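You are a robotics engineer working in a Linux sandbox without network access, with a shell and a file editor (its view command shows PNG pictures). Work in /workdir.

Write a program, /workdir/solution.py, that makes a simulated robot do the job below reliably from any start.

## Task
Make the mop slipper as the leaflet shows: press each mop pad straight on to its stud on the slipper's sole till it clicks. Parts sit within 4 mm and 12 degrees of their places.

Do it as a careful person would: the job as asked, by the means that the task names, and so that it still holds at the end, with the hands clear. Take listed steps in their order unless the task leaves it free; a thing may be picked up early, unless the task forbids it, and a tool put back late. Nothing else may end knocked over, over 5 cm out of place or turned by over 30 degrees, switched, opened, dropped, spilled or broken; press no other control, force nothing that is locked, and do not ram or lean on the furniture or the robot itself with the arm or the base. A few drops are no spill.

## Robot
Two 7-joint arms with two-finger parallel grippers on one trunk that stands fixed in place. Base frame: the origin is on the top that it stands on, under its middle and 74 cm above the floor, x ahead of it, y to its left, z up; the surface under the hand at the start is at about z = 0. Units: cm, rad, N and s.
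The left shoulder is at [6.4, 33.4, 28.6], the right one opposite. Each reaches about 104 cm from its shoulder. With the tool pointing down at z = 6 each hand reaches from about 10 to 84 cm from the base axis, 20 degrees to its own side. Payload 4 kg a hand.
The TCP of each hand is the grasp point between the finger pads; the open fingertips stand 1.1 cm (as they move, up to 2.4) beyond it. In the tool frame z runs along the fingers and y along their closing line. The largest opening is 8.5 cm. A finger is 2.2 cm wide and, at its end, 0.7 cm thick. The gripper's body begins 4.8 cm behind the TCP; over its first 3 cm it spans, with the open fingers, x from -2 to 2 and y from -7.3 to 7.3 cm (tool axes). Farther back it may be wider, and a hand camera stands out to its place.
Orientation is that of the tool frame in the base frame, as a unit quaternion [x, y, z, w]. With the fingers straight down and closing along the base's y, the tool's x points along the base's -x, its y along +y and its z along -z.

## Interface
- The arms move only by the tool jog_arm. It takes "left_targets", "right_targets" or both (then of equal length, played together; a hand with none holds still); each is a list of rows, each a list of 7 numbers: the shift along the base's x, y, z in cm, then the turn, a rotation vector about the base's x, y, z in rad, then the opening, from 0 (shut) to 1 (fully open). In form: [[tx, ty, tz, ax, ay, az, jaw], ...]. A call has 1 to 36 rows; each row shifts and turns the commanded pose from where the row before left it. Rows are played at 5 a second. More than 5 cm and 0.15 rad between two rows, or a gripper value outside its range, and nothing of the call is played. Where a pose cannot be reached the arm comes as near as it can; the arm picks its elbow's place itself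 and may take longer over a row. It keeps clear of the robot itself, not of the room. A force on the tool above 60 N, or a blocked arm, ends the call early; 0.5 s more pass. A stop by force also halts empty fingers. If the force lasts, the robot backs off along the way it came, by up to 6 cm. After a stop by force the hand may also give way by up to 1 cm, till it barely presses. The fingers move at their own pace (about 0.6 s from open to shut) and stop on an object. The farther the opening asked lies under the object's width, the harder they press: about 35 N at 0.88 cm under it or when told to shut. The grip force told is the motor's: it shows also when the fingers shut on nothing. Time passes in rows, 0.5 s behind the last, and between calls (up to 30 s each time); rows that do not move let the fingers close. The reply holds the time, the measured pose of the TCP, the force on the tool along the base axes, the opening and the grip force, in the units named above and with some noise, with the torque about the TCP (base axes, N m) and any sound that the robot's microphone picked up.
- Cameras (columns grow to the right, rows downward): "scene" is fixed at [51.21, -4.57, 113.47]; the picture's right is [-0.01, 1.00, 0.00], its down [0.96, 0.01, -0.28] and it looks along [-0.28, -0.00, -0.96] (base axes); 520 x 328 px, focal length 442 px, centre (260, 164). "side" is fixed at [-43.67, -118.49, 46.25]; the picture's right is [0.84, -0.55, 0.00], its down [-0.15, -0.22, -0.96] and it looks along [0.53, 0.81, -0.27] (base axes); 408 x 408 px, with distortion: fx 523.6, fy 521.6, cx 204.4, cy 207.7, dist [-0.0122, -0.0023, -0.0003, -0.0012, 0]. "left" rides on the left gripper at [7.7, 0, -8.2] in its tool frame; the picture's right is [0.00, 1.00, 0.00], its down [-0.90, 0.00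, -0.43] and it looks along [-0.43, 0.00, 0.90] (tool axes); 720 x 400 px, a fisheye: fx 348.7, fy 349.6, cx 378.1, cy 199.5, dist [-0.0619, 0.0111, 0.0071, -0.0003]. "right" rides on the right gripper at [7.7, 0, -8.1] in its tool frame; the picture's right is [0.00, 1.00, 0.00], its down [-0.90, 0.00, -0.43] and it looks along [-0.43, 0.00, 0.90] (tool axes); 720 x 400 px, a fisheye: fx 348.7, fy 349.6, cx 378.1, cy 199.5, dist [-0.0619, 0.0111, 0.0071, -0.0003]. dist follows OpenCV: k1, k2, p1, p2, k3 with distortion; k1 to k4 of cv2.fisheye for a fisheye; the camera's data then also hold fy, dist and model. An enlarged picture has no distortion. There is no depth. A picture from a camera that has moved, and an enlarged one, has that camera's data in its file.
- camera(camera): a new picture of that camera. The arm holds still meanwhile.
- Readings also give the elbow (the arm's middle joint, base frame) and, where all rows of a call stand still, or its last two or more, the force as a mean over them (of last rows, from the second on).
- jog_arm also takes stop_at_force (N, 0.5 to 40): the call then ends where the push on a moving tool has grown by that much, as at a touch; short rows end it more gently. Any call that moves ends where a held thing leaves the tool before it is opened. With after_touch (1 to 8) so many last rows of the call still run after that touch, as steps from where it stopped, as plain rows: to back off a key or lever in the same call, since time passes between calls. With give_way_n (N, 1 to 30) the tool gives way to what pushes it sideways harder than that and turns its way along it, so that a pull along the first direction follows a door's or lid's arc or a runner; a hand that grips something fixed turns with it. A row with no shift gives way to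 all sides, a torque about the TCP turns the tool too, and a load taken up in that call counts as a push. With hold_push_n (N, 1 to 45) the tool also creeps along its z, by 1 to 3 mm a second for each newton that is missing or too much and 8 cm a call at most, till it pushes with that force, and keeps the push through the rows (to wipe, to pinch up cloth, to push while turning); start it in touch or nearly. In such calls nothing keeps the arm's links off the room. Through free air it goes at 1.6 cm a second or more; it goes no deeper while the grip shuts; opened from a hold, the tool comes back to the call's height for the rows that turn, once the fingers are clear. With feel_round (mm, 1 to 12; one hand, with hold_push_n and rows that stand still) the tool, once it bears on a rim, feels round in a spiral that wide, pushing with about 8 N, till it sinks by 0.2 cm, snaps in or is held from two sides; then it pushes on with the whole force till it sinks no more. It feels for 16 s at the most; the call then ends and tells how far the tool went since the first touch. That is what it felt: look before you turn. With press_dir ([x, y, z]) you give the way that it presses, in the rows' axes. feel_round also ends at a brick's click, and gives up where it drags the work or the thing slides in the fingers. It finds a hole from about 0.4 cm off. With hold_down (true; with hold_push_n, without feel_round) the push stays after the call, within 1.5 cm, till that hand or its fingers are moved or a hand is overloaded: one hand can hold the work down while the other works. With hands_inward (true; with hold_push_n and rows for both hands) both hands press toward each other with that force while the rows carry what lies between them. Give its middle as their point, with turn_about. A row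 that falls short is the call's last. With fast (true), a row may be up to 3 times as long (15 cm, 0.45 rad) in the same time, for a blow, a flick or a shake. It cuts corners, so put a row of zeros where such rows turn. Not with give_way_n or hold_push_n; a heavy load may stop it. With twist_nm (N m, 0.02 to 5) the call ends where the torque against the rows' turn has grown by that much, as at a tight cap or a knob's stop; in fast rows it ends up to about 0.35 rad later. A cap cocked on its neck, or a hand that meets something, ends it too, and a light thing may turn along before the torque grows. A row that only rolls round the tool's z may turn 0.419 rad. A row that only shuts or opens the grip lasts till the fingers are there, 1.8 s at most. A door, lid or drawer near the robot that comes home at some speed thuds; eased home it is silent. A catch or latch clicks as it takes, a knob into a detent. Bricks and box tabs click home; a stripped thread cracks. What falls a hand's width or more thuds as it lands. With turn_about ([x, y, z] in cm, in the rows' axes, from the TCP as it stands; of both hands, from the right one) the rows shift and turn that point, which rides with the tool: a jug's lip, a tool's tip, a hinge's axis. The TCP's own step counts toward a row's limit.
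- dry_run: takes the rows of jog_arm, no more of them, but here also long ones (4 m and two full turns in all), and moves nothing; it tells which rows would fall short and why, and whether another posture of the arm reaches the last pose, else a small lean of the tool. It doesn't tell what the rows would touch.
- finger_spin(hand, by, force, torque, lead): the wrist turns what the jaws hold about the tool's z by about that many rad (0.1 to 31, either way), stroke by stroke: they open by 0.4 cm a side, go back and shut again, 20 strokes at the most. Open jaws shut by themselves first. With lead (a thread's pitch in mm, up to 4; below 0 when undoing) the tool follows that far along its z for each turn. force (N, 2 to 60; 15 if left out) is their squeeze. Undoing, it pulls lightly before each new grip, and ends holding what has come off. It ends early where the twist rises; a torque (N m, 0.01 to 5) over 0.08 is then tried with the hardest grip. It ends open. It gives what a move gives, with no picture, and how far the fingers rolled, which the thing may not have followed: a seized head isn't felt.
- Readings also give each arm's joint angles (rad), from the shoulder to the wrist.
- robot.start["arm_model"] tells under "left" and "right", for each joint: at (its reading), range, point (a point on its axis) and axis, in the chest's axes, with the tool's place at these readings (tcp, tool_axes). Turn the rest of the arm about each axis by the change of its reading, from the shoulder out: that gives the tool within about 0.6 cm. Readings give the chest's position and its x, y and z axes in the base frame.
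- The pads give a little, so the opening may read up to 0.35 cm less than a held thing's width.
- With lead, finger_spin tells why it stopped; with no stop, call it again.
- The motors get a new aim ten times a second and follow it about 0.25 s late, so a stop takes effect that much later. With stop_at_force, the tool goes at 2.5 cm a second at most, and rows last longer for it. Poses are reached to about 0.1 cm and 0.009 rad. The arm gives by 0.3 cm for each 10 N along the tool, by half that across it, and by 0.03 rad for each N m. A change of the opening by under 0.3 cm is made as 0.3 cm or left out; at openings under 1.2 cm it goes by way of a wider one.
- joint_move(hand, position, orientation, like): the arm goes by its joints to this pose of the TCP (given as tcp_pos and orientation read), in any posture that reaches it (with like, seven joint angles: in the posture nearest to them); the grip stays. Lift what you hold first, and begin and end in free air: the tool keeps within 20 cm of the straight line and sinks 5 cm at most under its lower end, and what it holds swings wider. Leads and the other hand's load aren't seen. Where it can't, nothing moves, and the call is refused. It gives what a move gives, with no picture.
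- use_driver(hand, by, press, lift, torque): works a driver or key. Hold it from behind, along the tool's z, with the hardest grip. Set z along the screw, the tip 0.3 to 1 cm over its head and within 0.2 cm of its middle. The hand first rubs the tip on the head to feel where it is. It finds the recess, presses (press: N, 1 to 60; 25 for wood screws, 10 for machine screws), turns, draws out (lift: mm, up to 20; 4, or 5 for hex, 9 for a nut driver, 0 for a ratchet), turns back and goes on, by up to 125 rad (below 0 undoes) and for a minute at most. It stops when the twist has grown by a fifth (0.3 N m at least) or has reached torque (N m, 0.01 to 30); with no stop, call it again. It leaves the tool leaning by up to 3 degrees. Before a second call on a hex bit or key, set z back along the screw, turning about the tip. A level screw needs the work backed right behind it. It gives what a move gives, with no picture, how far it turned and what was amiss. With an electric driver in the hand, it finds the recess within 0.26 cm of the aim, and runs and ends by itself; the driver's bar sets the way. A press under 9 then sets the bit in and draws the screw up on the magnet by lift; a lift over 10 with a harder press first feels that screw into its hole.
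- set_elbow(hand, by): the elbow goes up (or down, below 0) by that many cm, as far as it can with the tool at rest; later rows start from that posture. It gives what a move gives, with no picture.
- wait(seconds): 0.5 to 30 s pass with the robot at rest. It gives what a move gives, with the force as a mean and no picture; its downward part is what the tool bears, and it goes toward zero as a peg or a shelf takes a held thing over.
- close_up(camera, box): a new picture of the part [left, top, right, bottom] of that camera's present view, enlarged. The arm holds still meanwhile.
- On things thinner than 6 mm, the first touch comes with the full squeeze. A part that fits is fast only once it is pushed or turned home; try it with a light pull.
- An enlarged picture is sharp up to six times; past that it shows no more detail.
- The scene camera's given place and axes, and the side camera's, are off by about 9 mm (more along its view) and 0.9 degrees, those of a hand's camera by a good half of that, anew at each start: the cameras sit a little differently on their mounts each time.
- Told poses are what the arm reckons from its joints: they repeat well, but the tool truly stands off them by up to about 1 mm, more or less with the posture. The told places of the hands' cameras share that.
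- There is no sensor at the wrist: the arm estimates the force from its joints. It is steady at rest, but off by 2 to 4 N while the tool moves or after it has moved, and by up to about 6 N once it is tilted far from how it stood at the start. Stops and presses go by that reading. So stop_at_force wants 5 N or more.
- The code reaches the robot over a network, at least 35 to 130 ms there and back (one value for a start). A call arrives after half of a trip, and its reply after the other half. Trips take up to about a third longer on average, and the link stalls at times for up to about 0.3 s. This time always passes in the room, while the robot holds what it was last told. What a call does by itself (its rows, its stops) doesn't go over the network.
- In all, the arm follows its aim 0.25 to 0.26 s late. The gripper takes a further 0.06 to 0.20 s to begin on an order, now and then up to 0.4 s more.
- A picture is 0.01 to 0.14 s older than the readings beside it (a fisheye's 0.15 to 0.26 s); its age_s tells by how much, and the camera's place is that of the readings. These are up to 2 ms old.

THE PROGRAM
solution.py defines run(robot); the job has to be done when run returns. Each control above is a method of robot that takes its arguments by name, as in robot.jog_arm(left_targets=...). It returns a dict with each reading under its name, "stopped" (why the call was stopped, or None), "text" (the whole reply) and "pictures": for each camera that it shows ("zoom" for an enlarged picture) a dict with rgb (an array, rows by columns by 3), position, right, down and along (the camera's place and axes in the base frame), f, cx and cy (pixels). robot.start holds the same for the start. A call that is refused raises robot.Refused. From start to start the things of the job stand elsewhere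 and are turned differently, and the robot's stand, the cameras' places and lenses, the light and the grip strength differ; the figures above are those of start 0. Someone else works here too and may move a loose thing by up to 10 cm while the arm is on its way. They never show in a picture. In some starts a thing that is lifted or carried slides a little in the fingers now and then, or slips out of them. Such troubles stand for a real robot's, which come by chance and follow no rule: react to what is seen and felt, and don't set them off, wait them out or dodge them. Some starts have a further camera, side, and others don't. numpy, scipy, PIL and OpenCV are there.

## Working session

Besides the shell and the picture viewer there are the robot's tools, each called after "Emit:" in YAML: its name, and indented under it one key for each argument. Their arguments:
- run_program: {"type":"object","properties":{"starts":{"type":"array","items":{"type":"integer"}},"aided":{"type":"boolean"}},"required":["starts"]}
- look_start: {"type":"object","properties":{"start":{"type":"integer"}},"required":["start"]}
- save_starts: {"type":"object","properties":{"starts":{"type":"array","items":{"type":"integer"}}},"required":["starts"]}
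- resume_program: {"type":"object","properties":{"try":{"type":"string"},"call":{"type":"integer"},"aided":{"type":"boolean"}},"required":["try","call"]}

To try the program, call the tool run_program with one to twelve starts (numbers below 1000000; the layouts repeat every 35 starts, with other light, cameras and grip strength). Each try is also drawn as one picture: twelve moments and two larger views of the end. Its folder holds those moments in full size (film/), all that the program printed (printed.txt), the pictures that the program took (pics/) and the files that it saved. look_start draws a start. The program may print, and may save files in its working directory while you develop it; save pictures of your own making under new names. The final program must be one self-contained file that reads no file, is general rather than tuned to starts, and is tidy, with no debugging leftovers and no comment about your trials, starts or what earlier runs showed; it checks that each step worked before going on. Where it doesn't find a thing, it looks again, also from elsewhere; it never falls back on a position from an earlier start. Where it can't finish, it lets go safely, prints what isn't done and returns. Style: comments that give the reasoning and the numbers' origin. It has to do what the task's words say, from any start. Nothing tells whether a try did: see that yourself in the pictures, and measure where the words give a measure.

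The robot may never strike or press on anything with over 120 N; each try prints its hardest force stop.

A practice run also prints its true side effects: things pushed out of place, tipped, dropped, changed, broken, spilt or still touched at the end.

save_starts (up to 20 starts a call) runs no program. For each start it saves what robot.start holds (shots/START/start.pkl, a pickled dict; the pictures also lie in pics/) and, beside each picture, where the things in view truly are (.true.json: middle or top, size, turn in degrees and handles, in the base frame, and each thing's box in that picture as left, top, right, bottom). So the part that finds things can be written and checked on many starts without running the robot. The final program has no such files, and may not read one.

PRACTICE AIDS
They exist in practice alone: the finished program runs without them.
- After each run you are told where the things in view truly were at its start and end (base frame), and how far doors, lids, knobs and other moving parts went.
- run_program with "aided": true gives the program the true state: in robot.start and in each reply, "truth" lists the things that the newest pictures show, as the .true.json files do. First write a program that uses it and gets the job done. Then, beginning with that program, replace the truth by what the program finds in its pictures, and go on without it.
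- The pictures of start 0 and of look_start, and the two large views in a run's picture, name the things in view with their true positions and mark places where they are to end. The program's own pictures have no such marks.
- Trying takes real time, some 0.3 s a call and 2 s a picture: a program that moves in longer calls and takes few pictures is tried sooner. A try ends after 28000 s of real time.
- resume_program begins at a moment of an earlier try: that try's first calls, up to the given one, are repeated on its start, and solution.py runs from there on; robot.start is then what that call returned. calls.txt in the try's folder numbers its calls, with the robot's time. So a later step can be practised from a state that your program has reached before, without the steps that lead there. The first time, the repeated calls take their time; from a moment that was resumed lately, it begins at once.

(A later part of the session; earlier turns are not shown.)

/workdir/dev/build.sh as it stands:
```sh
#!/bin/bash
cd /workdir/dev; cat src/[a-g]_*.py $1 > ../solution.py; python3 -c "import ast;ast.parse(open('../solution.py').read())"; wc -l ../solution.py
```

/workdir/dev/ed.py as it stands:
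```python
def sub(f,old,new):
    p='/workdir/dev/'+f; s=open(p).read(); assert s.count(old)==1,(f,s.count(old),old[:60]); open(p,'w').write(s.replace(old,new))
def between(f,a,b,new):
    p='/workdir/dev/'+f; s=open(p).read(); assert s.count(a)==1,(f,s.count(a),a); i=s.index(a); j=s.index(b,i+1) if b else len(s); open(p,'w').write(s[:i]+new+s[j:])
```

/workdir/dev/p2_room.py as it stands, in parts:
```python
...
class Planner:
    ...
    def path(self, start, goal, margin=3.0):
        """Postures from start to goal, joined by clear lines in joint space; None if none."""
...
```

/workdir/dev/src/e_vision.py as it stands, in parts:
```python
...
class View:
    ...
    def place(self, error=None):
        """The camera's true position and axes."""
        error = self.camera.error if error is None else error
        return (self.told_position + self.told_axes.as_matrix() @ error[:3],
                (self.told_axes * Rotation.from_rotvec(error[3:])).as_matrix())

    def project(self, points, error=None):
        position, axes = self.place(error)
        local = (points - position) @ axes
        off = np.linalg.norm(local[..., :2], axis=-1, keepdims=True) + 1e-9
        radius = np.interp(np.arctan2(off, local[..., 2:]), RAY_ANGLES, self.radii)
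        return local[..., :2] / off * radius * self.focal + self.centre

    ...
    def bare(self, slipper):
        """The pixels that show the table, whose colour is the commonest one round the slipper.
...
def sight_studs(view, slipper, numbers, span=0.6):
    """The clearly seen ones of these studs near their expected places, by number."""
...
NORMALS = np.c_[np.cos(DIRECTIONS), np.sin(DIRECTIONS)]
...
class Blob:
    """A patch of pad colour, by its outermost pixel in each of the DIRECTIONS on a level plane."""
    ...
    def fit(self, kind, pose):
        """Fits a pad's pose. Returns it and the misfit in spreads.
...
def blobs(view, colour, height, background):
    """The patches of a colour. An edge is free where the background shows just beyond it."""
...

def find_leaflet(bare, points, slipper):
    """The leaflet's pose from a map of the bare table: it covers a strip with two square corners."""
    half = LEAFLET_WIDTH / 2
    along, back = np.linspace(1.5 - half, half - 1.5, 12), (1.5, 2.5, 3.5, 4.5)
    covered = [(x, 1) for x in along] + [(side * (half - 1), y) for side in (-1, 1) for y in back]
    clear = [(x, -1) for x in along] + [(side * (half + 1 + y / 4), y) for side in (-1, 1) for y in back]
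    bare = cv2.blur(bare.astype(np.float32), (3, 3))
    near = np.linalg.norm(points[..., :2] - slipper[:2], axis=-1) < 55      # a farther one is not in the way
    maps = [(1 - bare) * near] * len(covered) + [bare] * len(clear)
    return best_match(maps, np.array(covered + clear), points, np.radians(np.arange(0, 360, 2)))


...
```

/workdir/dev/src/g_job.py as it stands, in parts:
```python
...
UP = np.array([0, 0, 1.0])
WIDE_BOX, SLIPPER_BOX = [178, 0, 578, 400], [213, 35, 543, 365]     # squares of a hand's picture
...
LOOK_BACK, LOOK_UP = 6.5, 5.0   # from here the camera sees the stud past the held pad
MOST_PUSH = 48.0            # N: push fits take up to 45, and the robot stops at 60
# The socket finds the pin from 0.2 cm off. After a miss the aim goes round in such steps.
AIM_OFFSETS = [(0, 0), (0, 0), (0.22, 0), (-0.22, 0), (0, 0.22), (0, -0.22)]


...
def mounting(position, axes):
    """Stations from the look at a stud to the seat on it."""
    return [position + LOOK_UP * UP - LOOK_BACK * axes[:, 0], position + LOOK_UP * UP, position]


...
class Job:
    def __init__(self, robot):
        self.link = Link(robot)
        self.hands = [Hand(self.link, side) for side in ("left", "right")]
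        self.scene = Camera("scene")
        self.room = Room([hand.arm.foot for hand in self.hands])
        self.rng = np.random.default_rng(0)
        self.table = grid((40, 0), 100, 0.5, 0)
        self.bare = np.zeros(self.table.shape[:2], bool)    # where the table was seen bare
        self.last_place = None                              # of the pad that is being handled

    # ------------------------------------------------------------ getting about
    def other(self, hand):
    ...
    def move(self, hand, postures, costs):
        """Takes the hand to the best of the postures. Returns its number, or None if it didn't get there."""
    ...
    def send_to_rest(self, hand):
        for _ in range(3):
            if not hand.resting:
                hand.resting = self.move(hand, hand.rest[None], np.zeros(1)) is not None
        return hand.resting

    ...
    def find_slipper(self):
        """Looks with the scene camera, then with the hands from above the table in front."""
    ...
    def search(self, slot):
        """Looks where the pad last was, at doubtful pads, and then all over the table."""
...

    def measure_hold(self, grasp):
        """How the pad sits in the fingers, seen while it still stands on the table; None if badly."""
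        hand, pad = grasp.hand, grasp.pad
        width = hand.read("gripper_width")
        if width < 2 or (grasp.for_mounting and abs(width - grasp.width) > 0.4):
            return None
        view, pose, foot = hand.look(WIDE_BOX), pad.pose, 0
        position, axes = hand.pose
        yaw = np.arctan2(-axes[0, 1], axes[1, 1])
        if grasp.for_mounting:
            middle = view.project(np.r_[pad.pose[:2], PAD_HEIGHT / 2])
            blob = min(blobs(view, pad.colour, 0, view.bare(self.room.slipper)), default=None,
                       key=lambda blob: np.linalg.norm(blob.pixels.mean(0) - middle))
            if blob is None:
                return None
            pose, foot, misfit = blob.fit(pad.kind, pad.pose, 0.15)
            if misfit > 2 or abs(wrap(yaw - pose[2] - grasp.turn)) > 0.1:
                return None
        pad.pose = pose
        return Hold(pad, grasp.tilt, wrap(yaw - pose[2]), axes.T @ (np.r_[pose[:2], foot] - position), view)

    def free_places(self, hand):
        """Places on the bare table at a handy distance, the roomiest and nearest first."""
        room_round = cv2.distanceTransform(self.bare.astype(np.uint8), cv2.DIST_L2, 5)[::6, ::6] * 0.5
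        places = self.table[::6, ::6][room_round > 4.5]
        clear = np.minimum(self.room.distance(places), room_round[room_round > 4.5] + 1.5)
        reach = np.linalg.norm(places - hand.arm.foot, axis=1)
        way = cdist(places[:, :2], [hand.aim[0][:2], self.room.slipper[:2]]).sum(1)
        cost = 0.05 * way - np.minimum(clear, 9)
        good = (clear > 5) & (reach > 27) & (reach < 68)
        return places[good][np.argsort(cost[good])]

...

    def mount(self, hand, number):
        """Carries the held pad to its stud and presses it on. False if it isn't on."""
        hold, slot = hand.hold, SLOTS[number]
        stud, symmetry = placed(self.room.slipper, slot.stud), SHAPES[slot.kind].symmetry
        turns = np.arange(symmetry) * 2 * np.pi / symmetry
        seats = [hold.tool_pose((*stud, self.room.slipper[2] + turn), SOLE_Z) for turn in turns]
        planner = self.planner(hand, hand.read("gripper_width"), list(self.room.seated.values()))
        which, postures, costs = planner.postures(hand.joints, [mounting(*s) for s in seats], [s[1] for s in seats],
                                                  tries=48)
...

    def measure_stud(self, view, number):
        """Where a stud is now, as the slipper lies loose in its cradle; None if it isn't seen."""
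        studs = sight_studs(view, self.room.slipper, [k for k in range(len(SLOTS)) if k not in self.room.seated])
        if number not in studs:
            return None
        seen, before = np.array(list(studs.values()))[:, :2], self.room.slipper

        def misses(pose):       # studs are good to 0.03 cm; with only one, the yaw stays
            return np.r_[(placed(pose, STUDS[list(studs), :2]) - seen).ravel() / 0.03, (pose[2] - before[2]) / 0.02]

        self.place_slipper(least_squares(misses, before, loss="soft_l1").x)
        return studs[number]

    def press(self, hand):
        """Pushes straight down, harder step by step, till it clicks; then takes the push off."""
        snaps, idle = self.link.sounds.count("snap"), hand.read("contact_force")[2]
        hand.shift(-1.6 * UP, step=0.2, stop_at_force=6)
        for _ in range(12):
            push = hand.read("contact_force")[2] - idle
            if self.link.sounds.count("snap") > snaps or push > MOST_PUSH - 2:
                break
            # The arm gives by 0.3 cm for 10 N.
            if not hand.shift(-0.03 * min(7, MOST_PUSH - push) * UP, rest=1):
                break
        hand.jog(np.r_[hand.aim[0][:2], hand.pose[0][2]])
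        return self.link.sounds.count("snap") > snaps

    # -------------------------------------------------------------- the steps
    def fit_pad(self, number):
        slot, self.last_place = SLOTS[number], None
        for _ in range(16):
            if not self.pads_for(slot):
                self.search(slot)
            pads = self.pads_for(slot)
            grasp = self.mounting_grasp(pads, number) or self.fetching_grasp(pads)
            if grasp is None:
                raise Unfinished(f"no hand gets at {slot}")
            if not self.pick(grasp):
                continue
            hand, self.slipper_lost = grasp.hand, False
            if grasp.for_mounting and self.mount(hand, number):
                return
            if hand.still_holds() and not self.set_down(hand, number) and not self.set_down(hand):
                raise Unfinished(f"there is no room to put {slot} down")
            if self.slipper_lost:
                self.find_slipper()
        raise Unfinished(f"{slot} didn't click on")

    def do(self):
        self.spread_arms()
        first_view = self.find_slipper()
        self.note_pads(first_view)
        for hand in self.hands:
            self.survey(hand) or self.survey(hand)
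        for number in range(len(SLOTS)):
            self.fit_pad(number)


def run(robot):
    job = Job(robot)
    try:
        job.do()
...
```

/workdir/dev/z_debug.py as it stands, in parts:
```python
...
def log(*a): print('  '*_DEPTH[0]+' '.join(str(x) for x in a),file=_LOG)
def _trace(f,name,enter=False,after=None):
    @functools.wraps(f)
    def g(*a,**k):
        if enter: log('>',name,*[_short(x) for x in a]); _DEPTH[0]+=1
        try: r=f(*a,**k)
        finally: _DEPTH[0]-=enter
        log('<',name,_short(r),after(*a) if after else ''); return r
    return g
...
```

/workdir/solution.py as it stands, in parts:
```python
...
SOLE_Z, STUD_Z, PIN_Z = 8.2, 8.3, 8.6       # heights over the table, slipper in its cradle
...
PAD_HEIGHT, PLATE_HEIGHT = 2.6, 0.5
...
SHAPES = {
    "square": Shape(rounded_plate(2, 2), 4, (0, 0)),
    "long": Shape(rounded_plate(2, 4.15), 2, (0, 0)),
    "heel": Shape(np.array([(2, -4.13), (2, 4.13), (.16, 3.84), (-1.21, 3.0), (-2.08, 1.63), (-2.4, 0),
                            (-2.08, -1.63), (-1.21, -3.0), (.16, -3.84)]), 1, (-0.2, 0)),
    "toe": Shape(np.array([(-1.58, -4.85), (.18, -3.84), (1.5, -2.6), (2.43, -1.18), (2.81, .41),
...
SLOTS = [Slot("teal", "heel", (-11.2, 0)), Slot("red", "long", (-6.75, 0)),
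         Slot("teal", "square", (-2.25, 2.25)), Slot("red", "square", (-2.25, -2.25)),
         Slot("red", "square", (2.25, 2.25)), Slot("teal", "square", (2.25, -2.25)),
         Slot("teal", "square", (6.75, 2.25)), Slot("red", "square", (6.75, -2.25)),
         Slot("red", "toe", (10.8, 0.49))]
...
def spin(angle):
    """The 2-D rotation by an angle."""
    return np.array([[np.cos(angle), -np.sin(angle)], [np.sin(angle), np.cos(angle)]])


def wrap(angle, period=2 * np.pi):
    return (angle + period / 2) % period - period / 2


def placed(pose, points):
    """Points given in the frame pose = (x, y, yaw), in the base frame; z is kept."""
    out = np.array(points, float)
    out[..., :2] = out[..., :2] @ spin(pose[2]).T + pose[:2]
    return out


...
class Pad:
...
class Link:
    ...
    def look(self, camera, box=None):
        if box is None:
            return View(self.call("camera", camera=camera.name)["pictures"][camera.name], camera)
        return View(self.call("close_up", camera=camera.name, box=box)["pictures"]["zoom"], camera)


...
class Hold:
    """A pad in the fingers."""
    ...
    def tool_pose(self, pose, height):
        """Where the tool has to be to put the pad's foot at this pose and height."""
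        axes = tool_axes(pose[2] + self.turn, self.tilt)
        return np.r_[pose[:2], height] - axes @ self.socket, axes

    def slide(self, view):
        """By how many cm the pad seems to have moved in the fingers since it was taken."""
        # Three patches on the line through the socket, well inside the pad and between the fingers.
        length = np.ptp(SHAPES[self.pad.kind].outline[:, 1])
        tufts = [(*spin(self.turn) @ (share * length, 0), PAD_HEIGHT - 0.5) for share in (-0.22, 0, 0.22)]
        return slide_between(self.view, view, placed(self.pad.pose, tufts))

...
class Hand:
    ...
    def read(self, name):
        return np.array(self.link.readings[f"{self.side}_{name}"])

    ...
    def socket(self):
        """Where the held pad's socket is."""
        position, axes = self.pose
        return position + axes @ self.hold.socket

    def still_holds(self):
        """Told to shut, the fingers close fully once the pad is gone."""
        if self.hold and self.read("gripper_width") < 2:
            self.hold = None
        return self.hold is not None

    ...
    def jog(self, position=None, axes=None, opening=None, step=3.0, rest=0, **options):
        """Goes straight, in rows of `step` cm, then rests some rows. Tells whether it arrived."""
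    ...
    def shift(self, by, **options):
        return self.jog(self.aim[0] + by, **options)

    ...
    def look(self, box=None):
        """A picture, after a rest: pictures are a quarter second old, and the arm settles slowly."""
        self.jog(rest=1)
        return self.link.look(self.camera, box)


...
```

```bash
cd /workdir/dev; cat src/c_kin.py src/d_room.py; cat z_debug.py; cat sm.py; cat pr.py
```

```text
# ------------------------------------------------------------------ the robot
# How far the fingertips stand beyond the TCP at each opening (felt on the table).
TIP_OPENINGS, TIP_REACH = (0, 2, 4, 5, 6, 8.5), (2.37, 2.38, 2.21, 2.07, 1.87, 1.08)
FULL_OPENING = 8.5
JOINT_SPARE = 0.07          # rad kept from each joint's end, so straight moves can follow


def spin(angle):
    """The 2-D rotation by an angle."""
    return np.array([[np.cos(angle), -np.sin(angle)], [np.sin(angle), np.cos(angle)]])


def wrap(angle, period=2 * np.pi):
    return (angle + period / 2) % period - period / 2


def placed(pose, points):
    """Points given in the frame pose = (x, y, yaw), in the base frame; z is kept."""
    out = np.array(points, float)
    out[..., :2] = out[..., :2] @ spin(pose[2]).T + pose[:2]
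    return out


def inset(outline, by):
    """Corners drawn in toward the socket."""
    return outline * (1 - by / np.linalg.norm(outline, axis=1, keepdims=True))


def tool_axes(yaw, tilt=0.0):
    """Fingers down, camera looking toward yaw. A tilt swings the fingers that way."""
    return Rotation.from_euler("ZY", [yaw, -tilt]).as_matrix() @ np.diag([-1.0, 1, -1])


def tip_reach(opening):
    return float(np.interp(opening, TIP_OPENINGS, TIP_REACH))


def hand_balls(opening):
    """The hand as balls (x, y, z, radius) in tool axes, measured on pictures of it."""
    y, z = opening / 2, tip_reach(opening)
    finger = [(-.55, y + .5, z - .55, .55), (.55, y + .5, z - .55, .55), (0, y + .6, z - 1.7, 1.1),
              (0, y + .7, z - 3.2, 1.1), (0, y + 1.8, z - 5, 1.5), (0, y / 2 + 4, -5.2, 1.4),
              (0, 5.7, -7.3, 1.5), (0, 1.5, -7.3, 2.7), (5.8, 2.8, -16, 2.3)]
    middle = [(0, 0, -depth, 4.0) for depth in (11.5, 15, 18.5, 22, 26)]
    fittings = [(8.1, 0, -10, 2.2), (5.3, 0, -11.5, 1.4), (5.8, 0, -16, 2.3),
                (-4, 0, -9.4, 2.1), (-4, 0, -11.4, 2.1)]
    return np.array(finger + [(a, -b, c, r) for a, b, c, r in finger] + middle + fittings)


def ball_row(start, end, radius, count):
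    return np.c_[np.linspace(start, end, count), np.full(count, radius)]


# The camera mast between the arms: foot, clamp, leaning rod and head.
MAST = np.vstack([[(0, 0, 1.5, 4.9), (0, 0, 5.5, 3.8), (-12, 0, 85, 7.5)],
                  ball_row((-7, 0, 9), (5.5, 0, 9), 2.3, 7),
                  ball_row((0, 0, 11), (-17, 0, 78), 2.3, 24)])


class Arm:
    """Kinematics of one arm from the robot's own arm model. Postures come as rows of q."""

    def __init__(self, model, chest):
        self.axis = np.array(model["axis"]) / np.linalg.norm(model["axis"], axis=1)[:, None]
        self.point = np.array(model["point"]) + chest
        self.at = np.array(model["at"])
        self.low, self.high = np.array(model["range"]).T
        self.tcp = np.array(model["tcp"]) + chest
        self.tool = Rotation.from_matrix(np.transpose(model["tool_axes"])).as_matrix()
        self.cross = np.array([np.cross(np.eye(3), a) for a in self.axis])
        self.foot = self.point[0] * (1, 1, 0)
        p, a = self.point, self.axis
        links = [ball_row(self.foot + (0, 0, 3), p[0] - (0, 0, 2), 4.9, 4),
                 np.vstack([ball_row(p[0] + (0, 0, 2), p[0] + (0, 0, 7), 4.9, 2),
                            ball_row(p[1] - 2.3 * a[1], p[1] + 2.3 * a[1], 5, 2)]),
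                 ball_row(p[1], p[2], 5, 5)[1:],
                 np.vstack([ball_row(p[2], p[3], 5, 5)[1:-1],
                            ball_row(p[3] - 2.3 * a[3], p[3] + 2.3 * a[3], 5, 2)]),
                 ball_row(p[3], p[4], 4.6, 5)[1:],
                 np.vstack([ball_row(p[4], p[5], 4.1, 3)[1:-1],
                            ball_row(p[5] - 1.6 * a[5], p[5] + 1.6 * a[5], 4, 2)])]
        self.link_balls = np.vstack(links)
        self.link = np.concatenate([np.full(len(b), k) for k, b in enumerate(links)])

    def frames(self, q):
        """How each link (0 is the foot) is turned and shifted from its place in the model."""
        turns, shifts = [np.tile(np.eye(3), (len(q), 1, 1))], [np.zeros((len(q), 3))]
        for j, cross in enumerate(self.cross):
            angle = (q[:, j] - self.at[j])[:, None, None]
            turn = turns[j] @ (np.eye(3) + np.sin(angle) * cross + (1 - np.cos(angle)) * (cross @ cross))
            shifts.append(shifts[j] + (turns[j] - turn) @ self.point[j])
            turns.append(turn)
        return np.stack(turns, 1), np.stack(shifts, 1)

    def pose(self, q):
        turns, shifts = self.frames(np.atleast_2d(q))
        return turns[:, 7] @ self.tcp + shifts[:, 7], turns[:, 7] @ self.tool

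    def balls(self, q, tool_balls):
        """Centres (postures x balls x 3) and radii of the links' balls, then the tool's."""
        turns, shifts = self.frames(np.atleast_2d(q))
        home = np.vstack([self.link_balls[:, :3], tool_balls[:, :3] @ self.tool.T + self.tcp])
        link = np.r_[self.link, np.full(len(tool_balls), 7)]
        centres = np.einsum("nbij,bj->nbi", turns[:, link], home) + shifts[:, link]
        return centres, np.r_[self.link_balls[:, 3], tool_balls[:, 3]]

    def solve(self, q, position, axes, steps=25):
        """Damped least squares from the postures q. Returns postures and which of them hold."""
        q = np.array(q, float)
        lever = 20.0                                    # cm that a radian of error counts as
        for step in range(steps + 1):
            turns, shifts = self.frames(q)
            tcp = turns[:, 7] @ self.tcp + shifts[:, 7]
            twist = Rotation.from_matrix(axes @ (turns[:, 7] @ self.tool).transpose(0, 2, 1))
            error = np.c_[position - tcp, lever * twist.as_rotvec()]
            if step == steps:
                break
            axis = np.einsum("njab,jb->nja", turns[:, :7], self.axis)
            point = np.einsum("njab,jb->nja", turns[:, :7], self.point) + shifts[:, :7]
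            jacobian = np.dstack([np.cross(axis, tcp[:, None] - point), lever * axis])
            square = jacobian.transpose(0, 2, 1) @ jacobian + 0.5 * np.eye(6)
            change = (jacobian @ np.linalg.solve(square, error[..., None]))[..., 0]
            q = wrap(q + change / np.maximum(1, np.abs(change).max(1) / 0.5)[:, None])
            q[:, 1::2] = np.clip(q[:, 1::2], self.low[1::2], self.high[1::2])
        inside = (q > self.low + JOINT_SPARE) & (q < self.high - JOINT_SPARE)
        return q, inside.all(1) & (np.abs(error).max(1) < 0.05)


# ------------------------------------------------------------------- the room
@dataclass(eq=False)
class Pad:
    colour: str
    kind: str
    pose: np.ndarray        # x, y and yaw of the pad's own frame
    blur: float = 0.0       # cm that a pixel covered in the picture that gave the pose


class Room:
    """What is known to stand on the table, and how far points are from it."""

    def __init__(self, feet):
        self.feet = feet
        self.slipper = None
        self.leaflet = None
        self.pads = []      # lying loose
        self.seated = {}    # by their number in SLOTS
        self.visited = []   # places where things of the job were seen

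    def boxes(self, without):
        """Rows of x, y, yaw, half length, half width, top and corner radius."""
        rows = []
        if self.slipper is not None:
            rows += [(*placed(self.slipper, (x, 0)), self.slipper[2], *rest) for x, *rest in SLIPPER_BOXES]
        for pads, floor in ((self.pads, 0), (self.seated.values(), SOLE_Z)):
            for pad in (pad for pad in pads if pad not in without):
                low, high = SHAPES[pad.kind].outline.min(0), SHAPES[pad.kind].outline.max(0)
                rows.append((*placed(pad.pose, (low + high) / 2), pad.pose[2], *(high - low) / 2,
                             floor + PAD_HEIGHT, 1.0))
        return np.array(rows).reshape(-1, 7)

    def box_distance(self, points, without=()):
        x, y, yaw, length, width, top, corner = self.boxes(without).T
        dx, dy = points[..., :1] - x, points[..., 1:2] - y
        along = np.abs(dx * np.cos(yaw) + dy * np.sin(yaw)) - length + corner
        across = np.abs(dy * np.cos(yaw) - dx * np.sin(yaw)) - width + corner
        side = outside(along, across) - corner
        return outside(side, points[..., 2:] - top).min(-1, initial=np.inf)

    def over_sole(self, point):
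        x, y = (point[:2] - self.slipper[:2]) @ spin(self.slipper[2])
        return abs(x) < 13 and abs(y) < 4.5

    def leaflet_distance(self, points):
        """The leaflet on its stand is a wedge."""
        if self.leaflet is None:
            return np.full(points.shape[:-1], np.inf)
        x, y = np.moveaxis((points[..., :2] - self.leaflet[:2]) @ spin(self.leaflet[2]), -1, 0)
        z = points[..., 2]
        front = z * np.sin(LEAFLET_LEAN) - y * np.cos(LEAFLET_LEAN)
        wedge = np.maximum(np.maximum(front, y - LEAFLET_DEPTH), z - LEAFLET_TOP)
        return outside(np.abs(x) - LEAFLET_WIDTH / 2, wedge)

    def unknown_distance(self, points):
        """Away from the job's own things, anything as tall as a leaflet may stand."""
        known = [foot[:2] for foot in self.feet] + [(-1, 0)]
        if self.leaflet is not None:
            known += self.visited
        planes = ConvexHull(known).equations
        beyond = (points[..., :2] @ planes[:, :2].T + planes[:, 2]).max(-1)
        return np.maximum(15 - beyond, points[..., 2] - LEAFLET_TOP - 1)

    def distance(self, points, without=()):
        return np.minimum.reduce([self.box_distance(points, without), self.leaflet_distance(points),
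                                  self.unknown_distance(points)])


def outside(a, b):
    """Distance to a corner, from the signed distances to its two faces."""
    return np.hypot(np.maximum(a, 0), np.maximum(b, 0)) + np.minimum(np.maximum(a, b), 0)


class Planner:
    """Finds clear postures and paths for one arm while the other one stands still."""

    def __init__(self, arm, room, robot_balls, tool_balls, rng, without=()):
        self.arm, self.room, self.rng = arm, room, rng
        self.robot_balls, self.tool_balls, self.without = robot_balls, tool_balls, without
        self.link = np.r_[arm.link, np.full(len(tool_balls), 7)]

    def gap(self, q):
        """The least distance of each posture from the room, the rest of the robot and itself."""
        centres, radii = self.arm.balls(q, self.tool_balls)
        moving = self.link >= 2
        points, size = centres[:, moving], radii[moving]
        # Near the table only the fingertips may come close: they count as 2 cm higher.
        table = points[..., 2] + np.where(size < 0.6, 2, 0)
        others = cdist(points.reshape(-1, 3), self.robot_balls[:, :3]) - self.robot_balls[:, 3]
        gap = np.minimum.reduce([self.room.distance(points, self.without), table,
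                                 others.min(1).reshape(table.shape)]) - size
        far, near = self.link >= 6, self.link <= 2
        own = np.linalg.norm(centres[:, far, None] - centres[:, None, near], axis=-1)
        own -= radii[far, None] + radii[near]
        return np.minimum(gap.min(1), own.min((1, 2)))

    def postures(self, now, stations, axes, least=0.3, tries=24):
        """Postures from which the tool can go straight through each list of stations.

        Returns, for those with a gap of at least `least`, the list's number, the posture
        at its first station and a cost that grows as the gap shrinks.
        """
        stations, axes = np.array(stations, float), np.array(axes)
        which = np.repeat(np.arange(len(stations)), tries)
        q = self.rng.uniform(self.arm.low, self.arm.high, (len(which), 7)) * (1, .6, 1, 1, 1, .8, 1)
        near = np.arange(len(q)) % tries < tries // 3
        q[near] = now + self.rng.normal(0, 0.4, (near.sum(), 7))
        q[::tries] = now
        gap = np.full(len(q), np.inf)
        for k in reversed(range(stations.shape[1])):
            first = k == stations.shape[1] - 1
            new, good = self.arm.solve(q, stations[which, k], axes[which], 30 if first else 6)
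            good &= first | (np.abs(new - q).max(1) < 0.7)
            q, which, gap = new[good], which[good], gap[good]
            if len(q):
                gap = np.minimum(gap, self.gap(q))
                q, which, gap = q[gap > least], which[gap > least], gap[gap > least]
            if not len(q):
                return which, q, gap
        # Costs are in radians of joint travel. Joints near their ends cost, too, and so does an
        # upper arm that leans back or is rolled over: the way there leads over the mast.
        spare = np.minimum(q - self.arm.low, self.arm.high - q).min(1)
        awkward = 4 * np.maximum(-0.2 - q[:, 1], 0) + 1.5 * np.maximum(np.abs(q[:, 2]) - 0.9, 0)
        return which, q, np.maximum(3 - gap, 0) + 4 * np.maximum(0.3 - spare, 0) + awkward

    def line_test(self, start, goal, margin=3.0):
        """A test whether a line in joint space is clear, on the way from start to goal."""
        ends = np.array([start, goal])
        end_gaps = self.gap(ends)

        def clear(a, b):
            q = np.linspace(a, b, 2 + int(np.abs(b - a).max() / 0.03))
            # An end may be tighter than the margin; from there the gap has to grow.
            needed = (end_gaps - 0.3 + 2 * np.abs(q[:, None] - ends).max(2)).min(1)
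            needed = np.minimum(needed, margin)
            return all((self.gap(q[k::4]) > needed[k::4]).all() for k in range(min(4, len(q))))

        return clear

    def best_route(self, start, goals, costs):
        """The number of the goal that is cheapest with its way, and the postures of that way."""
        order = np.argsort(costs + travel(start, goals))
        least = costs[order[0]] + travel(start, goals[order[0]])
        for k in order[:12]:
            if costs[k] + travel(start, goals[k]) < least + 1.2 and self.line_test(start, goals[k])(start, goals[k]):
                return k, [start, goals[k]]
        routes = [(k, self.detour(start, goals[k])) for k in order[:6:2]]
        return min(((k, route) for k, route in routes if route), default=(None, None),
                   key=lambda found: costs[found[0]] + route_cost(found[1]))

    def detour(self, start, goal):
        """Postures from start to goal, joined by clear lines in joint space; None if none."""
        clear = self.line_test(start, goal)
        route = self.grow_trees(start, goal, clear)
        if route is None:
            return None
        # Cut corners: join random points of the route wherever that is clear.
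        for _ in range(40):
            if len(route) == 2:
                break
            i, j = np.sort(self.rng.choice(len(route) - 1, 2, replace=False))
            u, v = np.clip(self.rng.uniform(-0.7, 1, 2), 0, 1)
            a, b = route[i] + u * (route[i + 1] - route[i]), route[j + 1] + v * (route[j] - route[j + 1])
            shorter = route[:i + 1] + [a] * int(u > 0) + [b] * int(v > 0) + route[j + 1:]
            if route_cost(shorter) < route_cost(route) and clear(a, b):
                route = shorter
        return route

    def grow_trees(self, start, goal, clear):
        """Two random trees grow from the ends till they can be joined (RRT-Connect)."""
        trees = [[[start]], [[goal]]]
        for attempt in range(500):
            tree, other = trees[attempt % 2], trees[1 - attempt % 2]
            aim = start + self.rng.uniform() * (goal - start) + self.rng.normal(0, 0.3 + attempt / 200, 7)
            aim = np.clip(aim, self.arm.low + JOINT_SPARE, self.arm.high - JOINT_SPARE)
            branch = min(tree, key=lambda b: np.linalg.norm(b[-1] - aim))
            step = aim - branch[-1]
            node = branch[-1] + step * min(1, self.rng.uniform(0.2, 1) / np.abs(step).max())
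            if not clear(branch[-1], node):
                continue
            tree.append(branch + [node])
            for mate in sorted(other, key=lambda b: np.linalg.norm(b[-1] - node))[:2]:
                if clear(node, mate[-1]):
                    route = tree[-1] + mate[::-1]
                    return route[::-1] if attempt % 2 else route
        return None

    def legs(self, a, b):
        """Splits a line till joint_move's rules hold: near the chord, and sinking little."""
        tcp = self.arm.pose(np.linspace(a, b, 15))[0]
        bow = np.linalg.norm(tcp - np.linspace(tcp[0], tcp[-1], 15), axis=1).max()
        if bow < 14 and tcp[:, 2].min() > min(tcp[0, 2], tcp[-1, 2]) - 3:
            return [b]
        return self.legs(a, (a + b) / 2) + self.legs((a + b) / 2, b)


def travel(a, b):
    """The joint that turns most sets a move's time; the others count a little."""
    change = np.abs(a - b)
    return change.max(-1) + 0.1 * change.sum(-1)


def route_cost(route):
    return sum(travel(a, b) + 0.3 for a, b in zip(route, route[1:]))


# ---- development logging (not part of the final program)
import functools, pickle, traceback
_LOG=open('log.txt','w',buffering=1); _DEPTH=[0]
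def _short(x):
    if isinstance(x,Pad): return '%s %s (%.2f %.2f %.1f) b%.2f'%(x.colour,x.kind,x.pose[0],x.pose[1],np.degrees(wrap(x.pose[2])),x.blur)
    if isinstance(x,Grasp): return 'G[%s %s turn %.0f tilt %.2f %s c%.1f]'%(x.hand.side,_short(x.pad),np.degrees(x.turn),x.tilt,'mount' if x.for_mounting else 'FETCH',x.costs.min() if x.costs is not None else -1)
    if isinstance(x,Hold): return 'H[turn %.1f socket %s]'%(np.degrees(x.turn),x.socket.round(2))
    if isinstance(x,Hand): return x.side
    if isinstance(x,np.ndarray): return str(x.round(2).tolist()) if x.size<8 else 'arr%s'%(x.shape,)
    if isinstance(x,(float,np.floating)): return '%.2f'%x
    if isinstance(x,(list,tuple)): return '('+', '.join(_short(y) for y in x[:4])+')'
    if isinstance(x,dict): return 'keys%s'%list(x)
    if isinstance(x,(bool,np.bool_,int,np.integer,str,type(None),Slot)): return str(x)
    return ''
def log(*a): print('  '*_DEPTH[0]+' '.join(str(x) for x in a),file=_LOG)
def _trace(f,name,enter=False,after=None):
    @functools.wraps(f)
    def g(*a,**k):
        if enter: log('>',name,*[_short(x) for x in a]); _DEPTH[0]+=1
        try: r=f(*a,**k)
        finally: _DEPTH[0]-=enter
        log('<',name,_short(r),after(*a) if after else ''); return r
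    return g
for _n in ('survey','search','pick','set_down','mount','press','fit_pad','find_slipper','press_again','check','rescue','turn_over'):
    if hasattr(Job,_n): setattr(Job,_n,_trace(getattr(Job,_n),_n,True))
for _n in ('mounting_grasp','fetching_grasp','measure_hold'): setattr(Job,_n,_trace(getattr(Job,_n),_n))
Job.measure_stud=_trace(Job.measure_stud,'measure_stud',after=lambda s,*a:_short(s.room.slipper*[1,1,57.296]))
Job.map_table=_trace(Job.map_table,'map_table',after=lambda s,*a:_short(s.room.leaflet))
Job.note_pads=_trace(Job.note_pads,'note_pads',after=lambda s,*a:'; '.join(_short(p) for p in s.room.pads))
Hold.slide=_trace(Hold.slide,'slide')
for _n in ('search_slipper','calibrate','find_leaflet','sight_studs'): globals()[_n]=_trace(globals()[_n],_n)
_fit=Blob.fit
def _fit2(s,kind,pose,hs=0.01):
    r=_fit(s,kind,pose,hs)
    if hs>0.01: log('< fit',_short(r),'free %.2f'%s.free.mean())
    return r
Blob.fit=_fit2
class _Robot:
    def __init__(s,robot): s.r=robot; s.start=robot.start; s.Refused=robot.Refused; s.n=0
    def __getattr__(s,name):
        def f(**kw):
            s.n+=1
            try: L=getattr(s.r,name)(**kw)
            except s.r.Refused as e: log('#%d'%s.n,name,'REFUSED',e,np.round(kw.get('position',0),1)); raise
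            h=kw.get('hand') or ('left' if 'left_targets' in kw else 'right')
            extra=[l[:200] for l in L['text'].split('\n') if not l.startswith(('left_','right_','chest','clock','stops so','hardest')) and 'joints allow' not in l]
            if 'left_tcp_pos' in L: log('#%d'%s.n,name[:3],h[0],L['clock'],L[h+'_tcp_pos'],'F',L[h+'_contact_force'],'w',L[h+'_gripper_width'],L[h+'_grasp_force'],extra or '',L['stopped'] or '')
            else: log('#%d'%s.n,name,kw['camera'],[e for e in extra if 'heard' in e] or '',[(t['name'][:-8],t['centre'],t['yaw'],t['tilt']) for t in L.get('truth',[]) if 'mop pad' in t['name'] and (t['centre'][2]>1.35 or t['tilt'])] or '')
            return L
        return f
_run=run
def run(robot):
    try: _run(_Robot(robot))
    except Exception: log(traceback.format_exc()); raise
"one line per run"
import re,sys,glob,collections
for d in sorted(glob.glob(f'/workdir/runs/{sys.argv[1]}_*'),key=lambda d:int(d.split('start')[1])):
    T=open(d+'/log.txt').read(); c=lambda p:len(re.findall(p,T))
    sl=[float(x) for x in re.findall(r'< slide ([\d.]+)',T)]
    F=[eval(x)[2] for x in re.findall(r'F (\[[^\]]*\])[^\n]*heard: snap',T)]
    print(d.split('/')[-1],'snap',c('heard[^\n]*snap'),'pop',c('heard[^\n]*pop'),'thud',c('heard[^\n]*thud'),'left',c('\n[^\n]*held thing left'),'miss',c('< press False'),'slides',[s for s in sl if s>.1],'pickF',c('< pick False'),'unmeasured',c('measure_pad None'),'setdown',c('> set_down'),'search',c('> search'),'refused',c('REFUSED'),'nostud',c('measure_stud None'),'Fmax',max(F,default=0),'after',re.findall(r'AFTER PRESS foot ([\d.]+)\n[^\n]*\n *< slide ([\d.]+)',T),open(d+'/printed.txt').read().strip()[:80])
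import re,sys,glob,numpy as np
for run in sys.argv[1:]:
    L=open(f'/workdir/runs/{run}/log.txt').read().split('\n'); rows=[]; inpress=False; pz=None; seen=0
    for i,l in enumerate(L):
        m=re.search(r'#(\d+) j\w+ (.) [\d.]+ (\[.*?\]) F (\[.*?\]) w ([\d.]+)',l)
        if m: pos=eval(m[3]); F=eval(m[4]); n=m[1]; h=m[2]
        if '> fit_pad' in l: slot=l.split()[-1]
        if '< fit (' in l: pz=pos[2]; foot=re.search(r'\], ([-\d.]+)',l)[1]
        if '> press' in l: inpress=True; seq=[]; p0=pos; F0=F
        elif inpress and m: seq.append((pos,F))
        if '< press' in l:
            inpress=False; ok='True' in l
            if not ok: seen+=1
            if not ok and seen>4: continue
            s=seq[:-1]
            print(run[4:],slot,h,'OK ' if ok else 'MISS','foot',foot,'z:',' '.join('%.2f/%.0f'%(p[2]-pz,f[2]-F0[2]) for p,f in (s[:1]+s[1:-2:3]+s[-2:])),'dxy',np.round(np.subtract(s[-1][0],p0)[:2],2))
```

```bash
cd /workdir/dev; cat > /tmp/e1.py <<'EOF'
import sys; sys.path.insert(0,'/workdir/dev')
from ed import *
G='src/g_job.py'; V='src/e_vision.py'
sub(G,'''MOST_PUSH = 48.0            # N: push fits take up to 45, and the robot stops at 60
# The socket finds the pin from 0.2 cm off. After a miss the aim goes round in such steps.
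AIM_OFFSETS = [(0, 0), (0, 0), (0.22, 0), (-0.22, 0), (0, 0.22), (0, -0.22)]
''','''# N. Push fits take up to 45, and the robot stops at 60. A pad that seems to stand on its pin
# gets less, as it would slide in the fingers from about 30 on.
MOST_PUSH, DOUBTFUL_PUSH = 48, 26
# The socket finds the pin from 0.2 cm off. After a miss the aim goes round in such steps.
AIM_OFFSETS = [(0, 0), (0, 0), (0.25, 0), (0, 0), (-0.25, 0), (0, 0.25), (0, 0), (0, -0.25)]
''')
sub(V,'''def find_leaflet(''','''def measure_pad(view, pad, bare):
    """The exact pose of a pad that is known roughly; None unless its sharp near edge shows."""
    middle = view.project(np.r_[pad.pose[:2], PAD_HEIGHT / 2])
    blob = min(blobs(view, pad.colour, 0, bare), default=None,
               key=lambda blob: np.linalg.norm(blob.pixels.mean(0) - middle))
    if blob is None:
        return None
    pose, misfit = blob.fit(pad.kind, pad.pose)
    near_side = NORMALS @ (view.place()[0][:2] - pose[:2]) > 0
    return pose if misfit < 1.5 and blob.free[near_side].mean() > 0.5 else None


def find_leaflet(''')
between(G,'    def measure_hold(self, grasp):','    def free_places(','''    def measure_hold(self, grasp):
        """How the pad sits in the fingers, seen while it still stands on the table; None if they are empty."""
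        hand, pad = grasp.hand, grasp.pad
        width, view = hand.read("gripper_width"), None
        if width < 2:
            return None
        if grasp.for_mounting and abs(width - grasp.width) < 0.4:
            view = hand.look(WIDE_BOX)
            pose = measure_pad(view, pad, view.bare(self.room.slipper))
            if pose is None or abs(wrap(pose[2] - pad.pose[2])) > 0.1:
                view = None
            else:
                pad.pose = pose
        position, axes = hand.pose
        turn = wrap(np.arctan2(-axes[0, 1], axes[1, 1]) - pad.pose[2])
        return Hold(pad, grasp.tilt, turn, axes.T @ (np.r_[pad.pose[:2], 0] - position), view)

''')
between(G,'    def mount(self, hand, number):','    def measure_stud(','''    def mount(self, hand, number, offsets):
        """Carries the held pad to its stud and presses it on. False if it isn't on."""
        hold, slot = hand.hold, SLOTS[number]
        stud, symmetry = placed(self.room.slipper, slot.stud), SHAPES[slot.kind].symmetry
        turns = np.arange(symmetry) * 2 * np.pi / symmetry
        seats = [hold.tool_pose((*stud, self.room.slipper[2] + turn), SOLE_Z) for turn in turns]
        planner = self.planner(hand, hand.read("gripper_width"), list(self.room.seated.values()))
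        which, postures, costs = planner.postures(hand.joints, [mounting(*s) for s in seats], [s[1] for s in seats],
                                                  tries=48)
        k = self.move(hand, postures, costs)
        if k is None:
            return False
        seat, axes = seats[which[k]]
        for offset in itertools.islice(offsets, 3):
            if not hand.jog(mounting(seat, axes)[0], axes) or not hand.still_holds():
                return False
            view = hand.look(WIDE_BOX)
            if not hand.still_holds() or hold.slide(view) > 0.1:
                return False
            stud = self.measure_stud(view, number)
            if stud is None:
                self.slipper_lost = True
                return False
            target = stud[:2] + spin(self.room.slipper[2]) @ offset
            seat, axes = hold.tool_pose((*target, self.room.slipper[2] + turns[which[k]]), SOLE_Z)
            if (hand.jog(seat + LOOK_UP * UP, axes) and hand.jog(seat + 1.2 * UP, step=0.5, stop_at_force=9, rest=1)
                    and hand.still_holds()):
                # Poses are reached to 0.1 cm but read to 0.01 cm: take the rest out.
                hand.shift(np.r_[target - hand.socket[:2], 0], rest=2)
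                if self.press(hand):
                    # A wider opening would lever a neighbour off.
                    hand.jog(opening=hand.read("gripper_width") + 0.35, rest=3)
                    hand.hold = None
                    self.room.seated[number] = Pad(slot.colour, slot.kind, np.r_[stud[:2], self.room.slipper[2]])
            hand.jog(np.r_[hand.aim[0][:2], seat[2] + LOOK_UP + 2], step=1.0)
            if number in self.room.seated:
                return True
        return False

''')
sub(G,'''        studs = sight_studs(view, self.room.slipper, [k for k in range(len(SLOTS)) if k not in self.room.seated])
''','''        free = [k for k in range(len(SLOTS)) if k not in self.room.seated]
        studs = sight_studs(view, self.room.slipper, free, span=1.0)
''')
between(G,'    def press(self, hand):','    # -------------------------------------------------------------- the steps','''    def press(self, hand):
        """Pushes straight down, harder step by step, till it clicks; then takes the push off."""
        snaps, idle = self.link.sounds.count("snap"), hand.read("contact_force")[2]
        hand.shift(-1.6 * UP, step=0.2, stop_at_force=6)
        for _ in range(12):
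            if self.link.sounds.count("snap") > snaps or not hand.still_holds() or hand.socket[2] < SOLE_Z - 0.3:
                break
            most = MOST_PUSH if hand.socket[2] < (STUD_Z + PIN_Z) / 2 else DOUBTFUL_PUSH
            missing = most - (hand.read("contact_force")[2] - idle)
            # The arm gives by 0.3 cm for 10 N.
            if missing < 2 or not hand.shift(-0.03 * min(7, missing) * UP, rest=1):
                break
        hand.jog(np.r_[hand.aim[0][:2], hand.pose[0][2]])
        hand.jog(np.r_[hand.pose[0][:2], hand.aim[0][2]])       # the stud has drawn the hand to its middle
        return self.link.sounds.count("snap") > snaps

''')
sub(G,'''        slot, self.last_place = SLOTS[number], None
''','''        slot, self.last_place, offsets = SLOTS[number], None, itertools.cycle(AIM_OFFSETS)
''')
sub(G,'''            hand, self.slipper_lost = grasp.hand, False
            if grasp.for_mounting and self.mount(hand, number):''','''            hand = grasp.hand
            if hand.hold.view and self.mount(hand, number, offsets):''')
sub(G,'''            if self.slipper_lost:
                self.find_slipper()
''','''            if self.slipper_lost:
                self.slipper_lost = False
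                self.find_slipper()
''')
sub(G,'''        self.last_place = None                              # of the pad that is being handled
''','''        self.last_place = None                              # of the pad that is being handled
        self.slipper_lost = False
''')
sub(G,'''            self.fit_pad(number)


def run''','''            self.fit_pad(number)
        for hand in self.hands:
            self.send_to_rest(hand)


def run''')
between('z_debug.py','_fit=Blob.fit','class _Robot:','''measure_pad=_trace(measure_pad,'measure_pad')
_press=Job.press
def _press2(s,hand):
    r=_press(s,hand)
    if hand.hold:
        z=hand.socket[2]
        if abs(z-8.2)>0.15:
            log('AFTER PRESS foot %.2f'%z); hand.hold.slide(s.link.look(hand.camera,WIDE_BOX))
    return r
Job.press=_press2
''')
sub('pr.py',"if '< fit (' in l: pz=pos[2]; foot=re.search(r'\\], ([-\\d.]+)',l)[1]","if '< measure_pad' in l: pz=pos[2]; foot=''")
EOF
python3 /tmp/e1.py && ./build.sh z_debug.py && python3 -m pyflakes ../solution.py 2>&1 | head; cd /tmp && python3 -c "
import sys; sys.path.insert(0,'/workdir'); import solution; print('ok')"
```

```text
1383 ../solution.py
python3.13: No module named pyflakes
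ok
```

```bash
cd /workdir/dev; cat > /tmp/e2.py <<'EOF'
import sys; sys.path.insert(0,'/workdir/dev')
from ed import *
G='src/g_job.py'
sub(G,'''        snaps, idle = self.link.sounds.count("snap"), hand.read("contact_force")[2]
''','''        snaps, idle = self.link.sounds.count("snap"), hand.read("contact_force")[2]
        lag = hand.aim[0] - hand.pose[0]
''')
sub(G,'''        hand.jog(np.r_[hand.aim[0][:2], hand.pose[0][2]])
        hand.jog(np.r_[hand.pose[0][:2], hand.aim[0][2]])       # the stud has drawn the hand to its middle
''','''        hand.jog(hand.pose[0] + lag)        # sideways, too: the stud has drawn the hand to its middle
''')
EOF
python3 /tmp/e2.py && ./build.sh z_debug.py && grep -n "lag" src/g_job.py
```

```text
1383 ../solution.py
426:        lag = hand.aim[0] - hand.pose[0]
436:        hand.jog(hand.pose[0] + lag)        # sideways, too: the stud has drawn the hand to its middle
```

Emit:
run_program:
  starts: [3]
  aided: true

```text
start 3: the program ran to its end; ended at 570 s after 354 calls; force stops 0; side effects: none; picture: runs/017_start3/film.png
truly, at the start (base frame, cm): teal heel mop pad middle [43.8, 17.8, 1.3], turned 153.0 degrees; red long mop pad middle [18.5, 47.1, 1.3], turned -45.0 degrees; teal square mop pad middle [39.6, -13.7, 1.3], turned 136.0 degrees; red square mop pad middle [28.1, 41.2, 1.3], turned 109.0 degrees; red square mop pad middle [15.1, -22.4, 1.3], turned 0.0 degrees; teal square mop pad middle [36.7, 46.9, 1.3], turned -100.0 degrees; teal square mop pad middle [29.7, -14.5, 1.3], turned -7.0 degrees; red square mop pad middle [35.6, -42.3, 1.3], turned -90.0 degrees; red toe mop pad middle [44.3, 0.5, 1.3], turned 53.0 degrees; studded slipper middle [31.4, 7.1, 4.9], turned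 -92.0 degrees; leaflet middle [61.5, 4.9, 13.3], turned -92.0 degrees
truly, at the end (base frame, cm): teal heel mop pad middle [31.7, 18.4, 9.5], turned -92.0 degrees; red long mop pad middle [31.5, 13.7, 9.5], turned -93.0 degrees; teal square mop pad middle [33.2, 0.1, 9.5], turned 177.0 degrees; red square mop pad middle [28.7, 0.3, 9.5], turned -3.0 degrees; red square mop pad middle [29.1, 9.3, 9.5], turned 88.0 degrees; teal square mop pad middle [33.6, 9.1, 9.5], turned 178.0 degrees; teal square mop pad middle [28.9, 4.8, 9.5], turned -2.0 degrees; red square mop pad middle [33.4, 4.6, 9.5], turned -92.0 degrees; red toe mop pad middle [31.3, -4.5, 9.5], turned -93.0 degrees
```

```bash
cd /workdir; python3 dev/sm.py 017
```

```text
017_start3 snap 9 pop 0 thud 0 left 0 miss 0 slides [0.17, 0.3] pickF 1 unmeasured 1 setdown 4 search 1 refused 0 nostud 0 Fmax 20.9 after [('8.73', '0.30')] 
```

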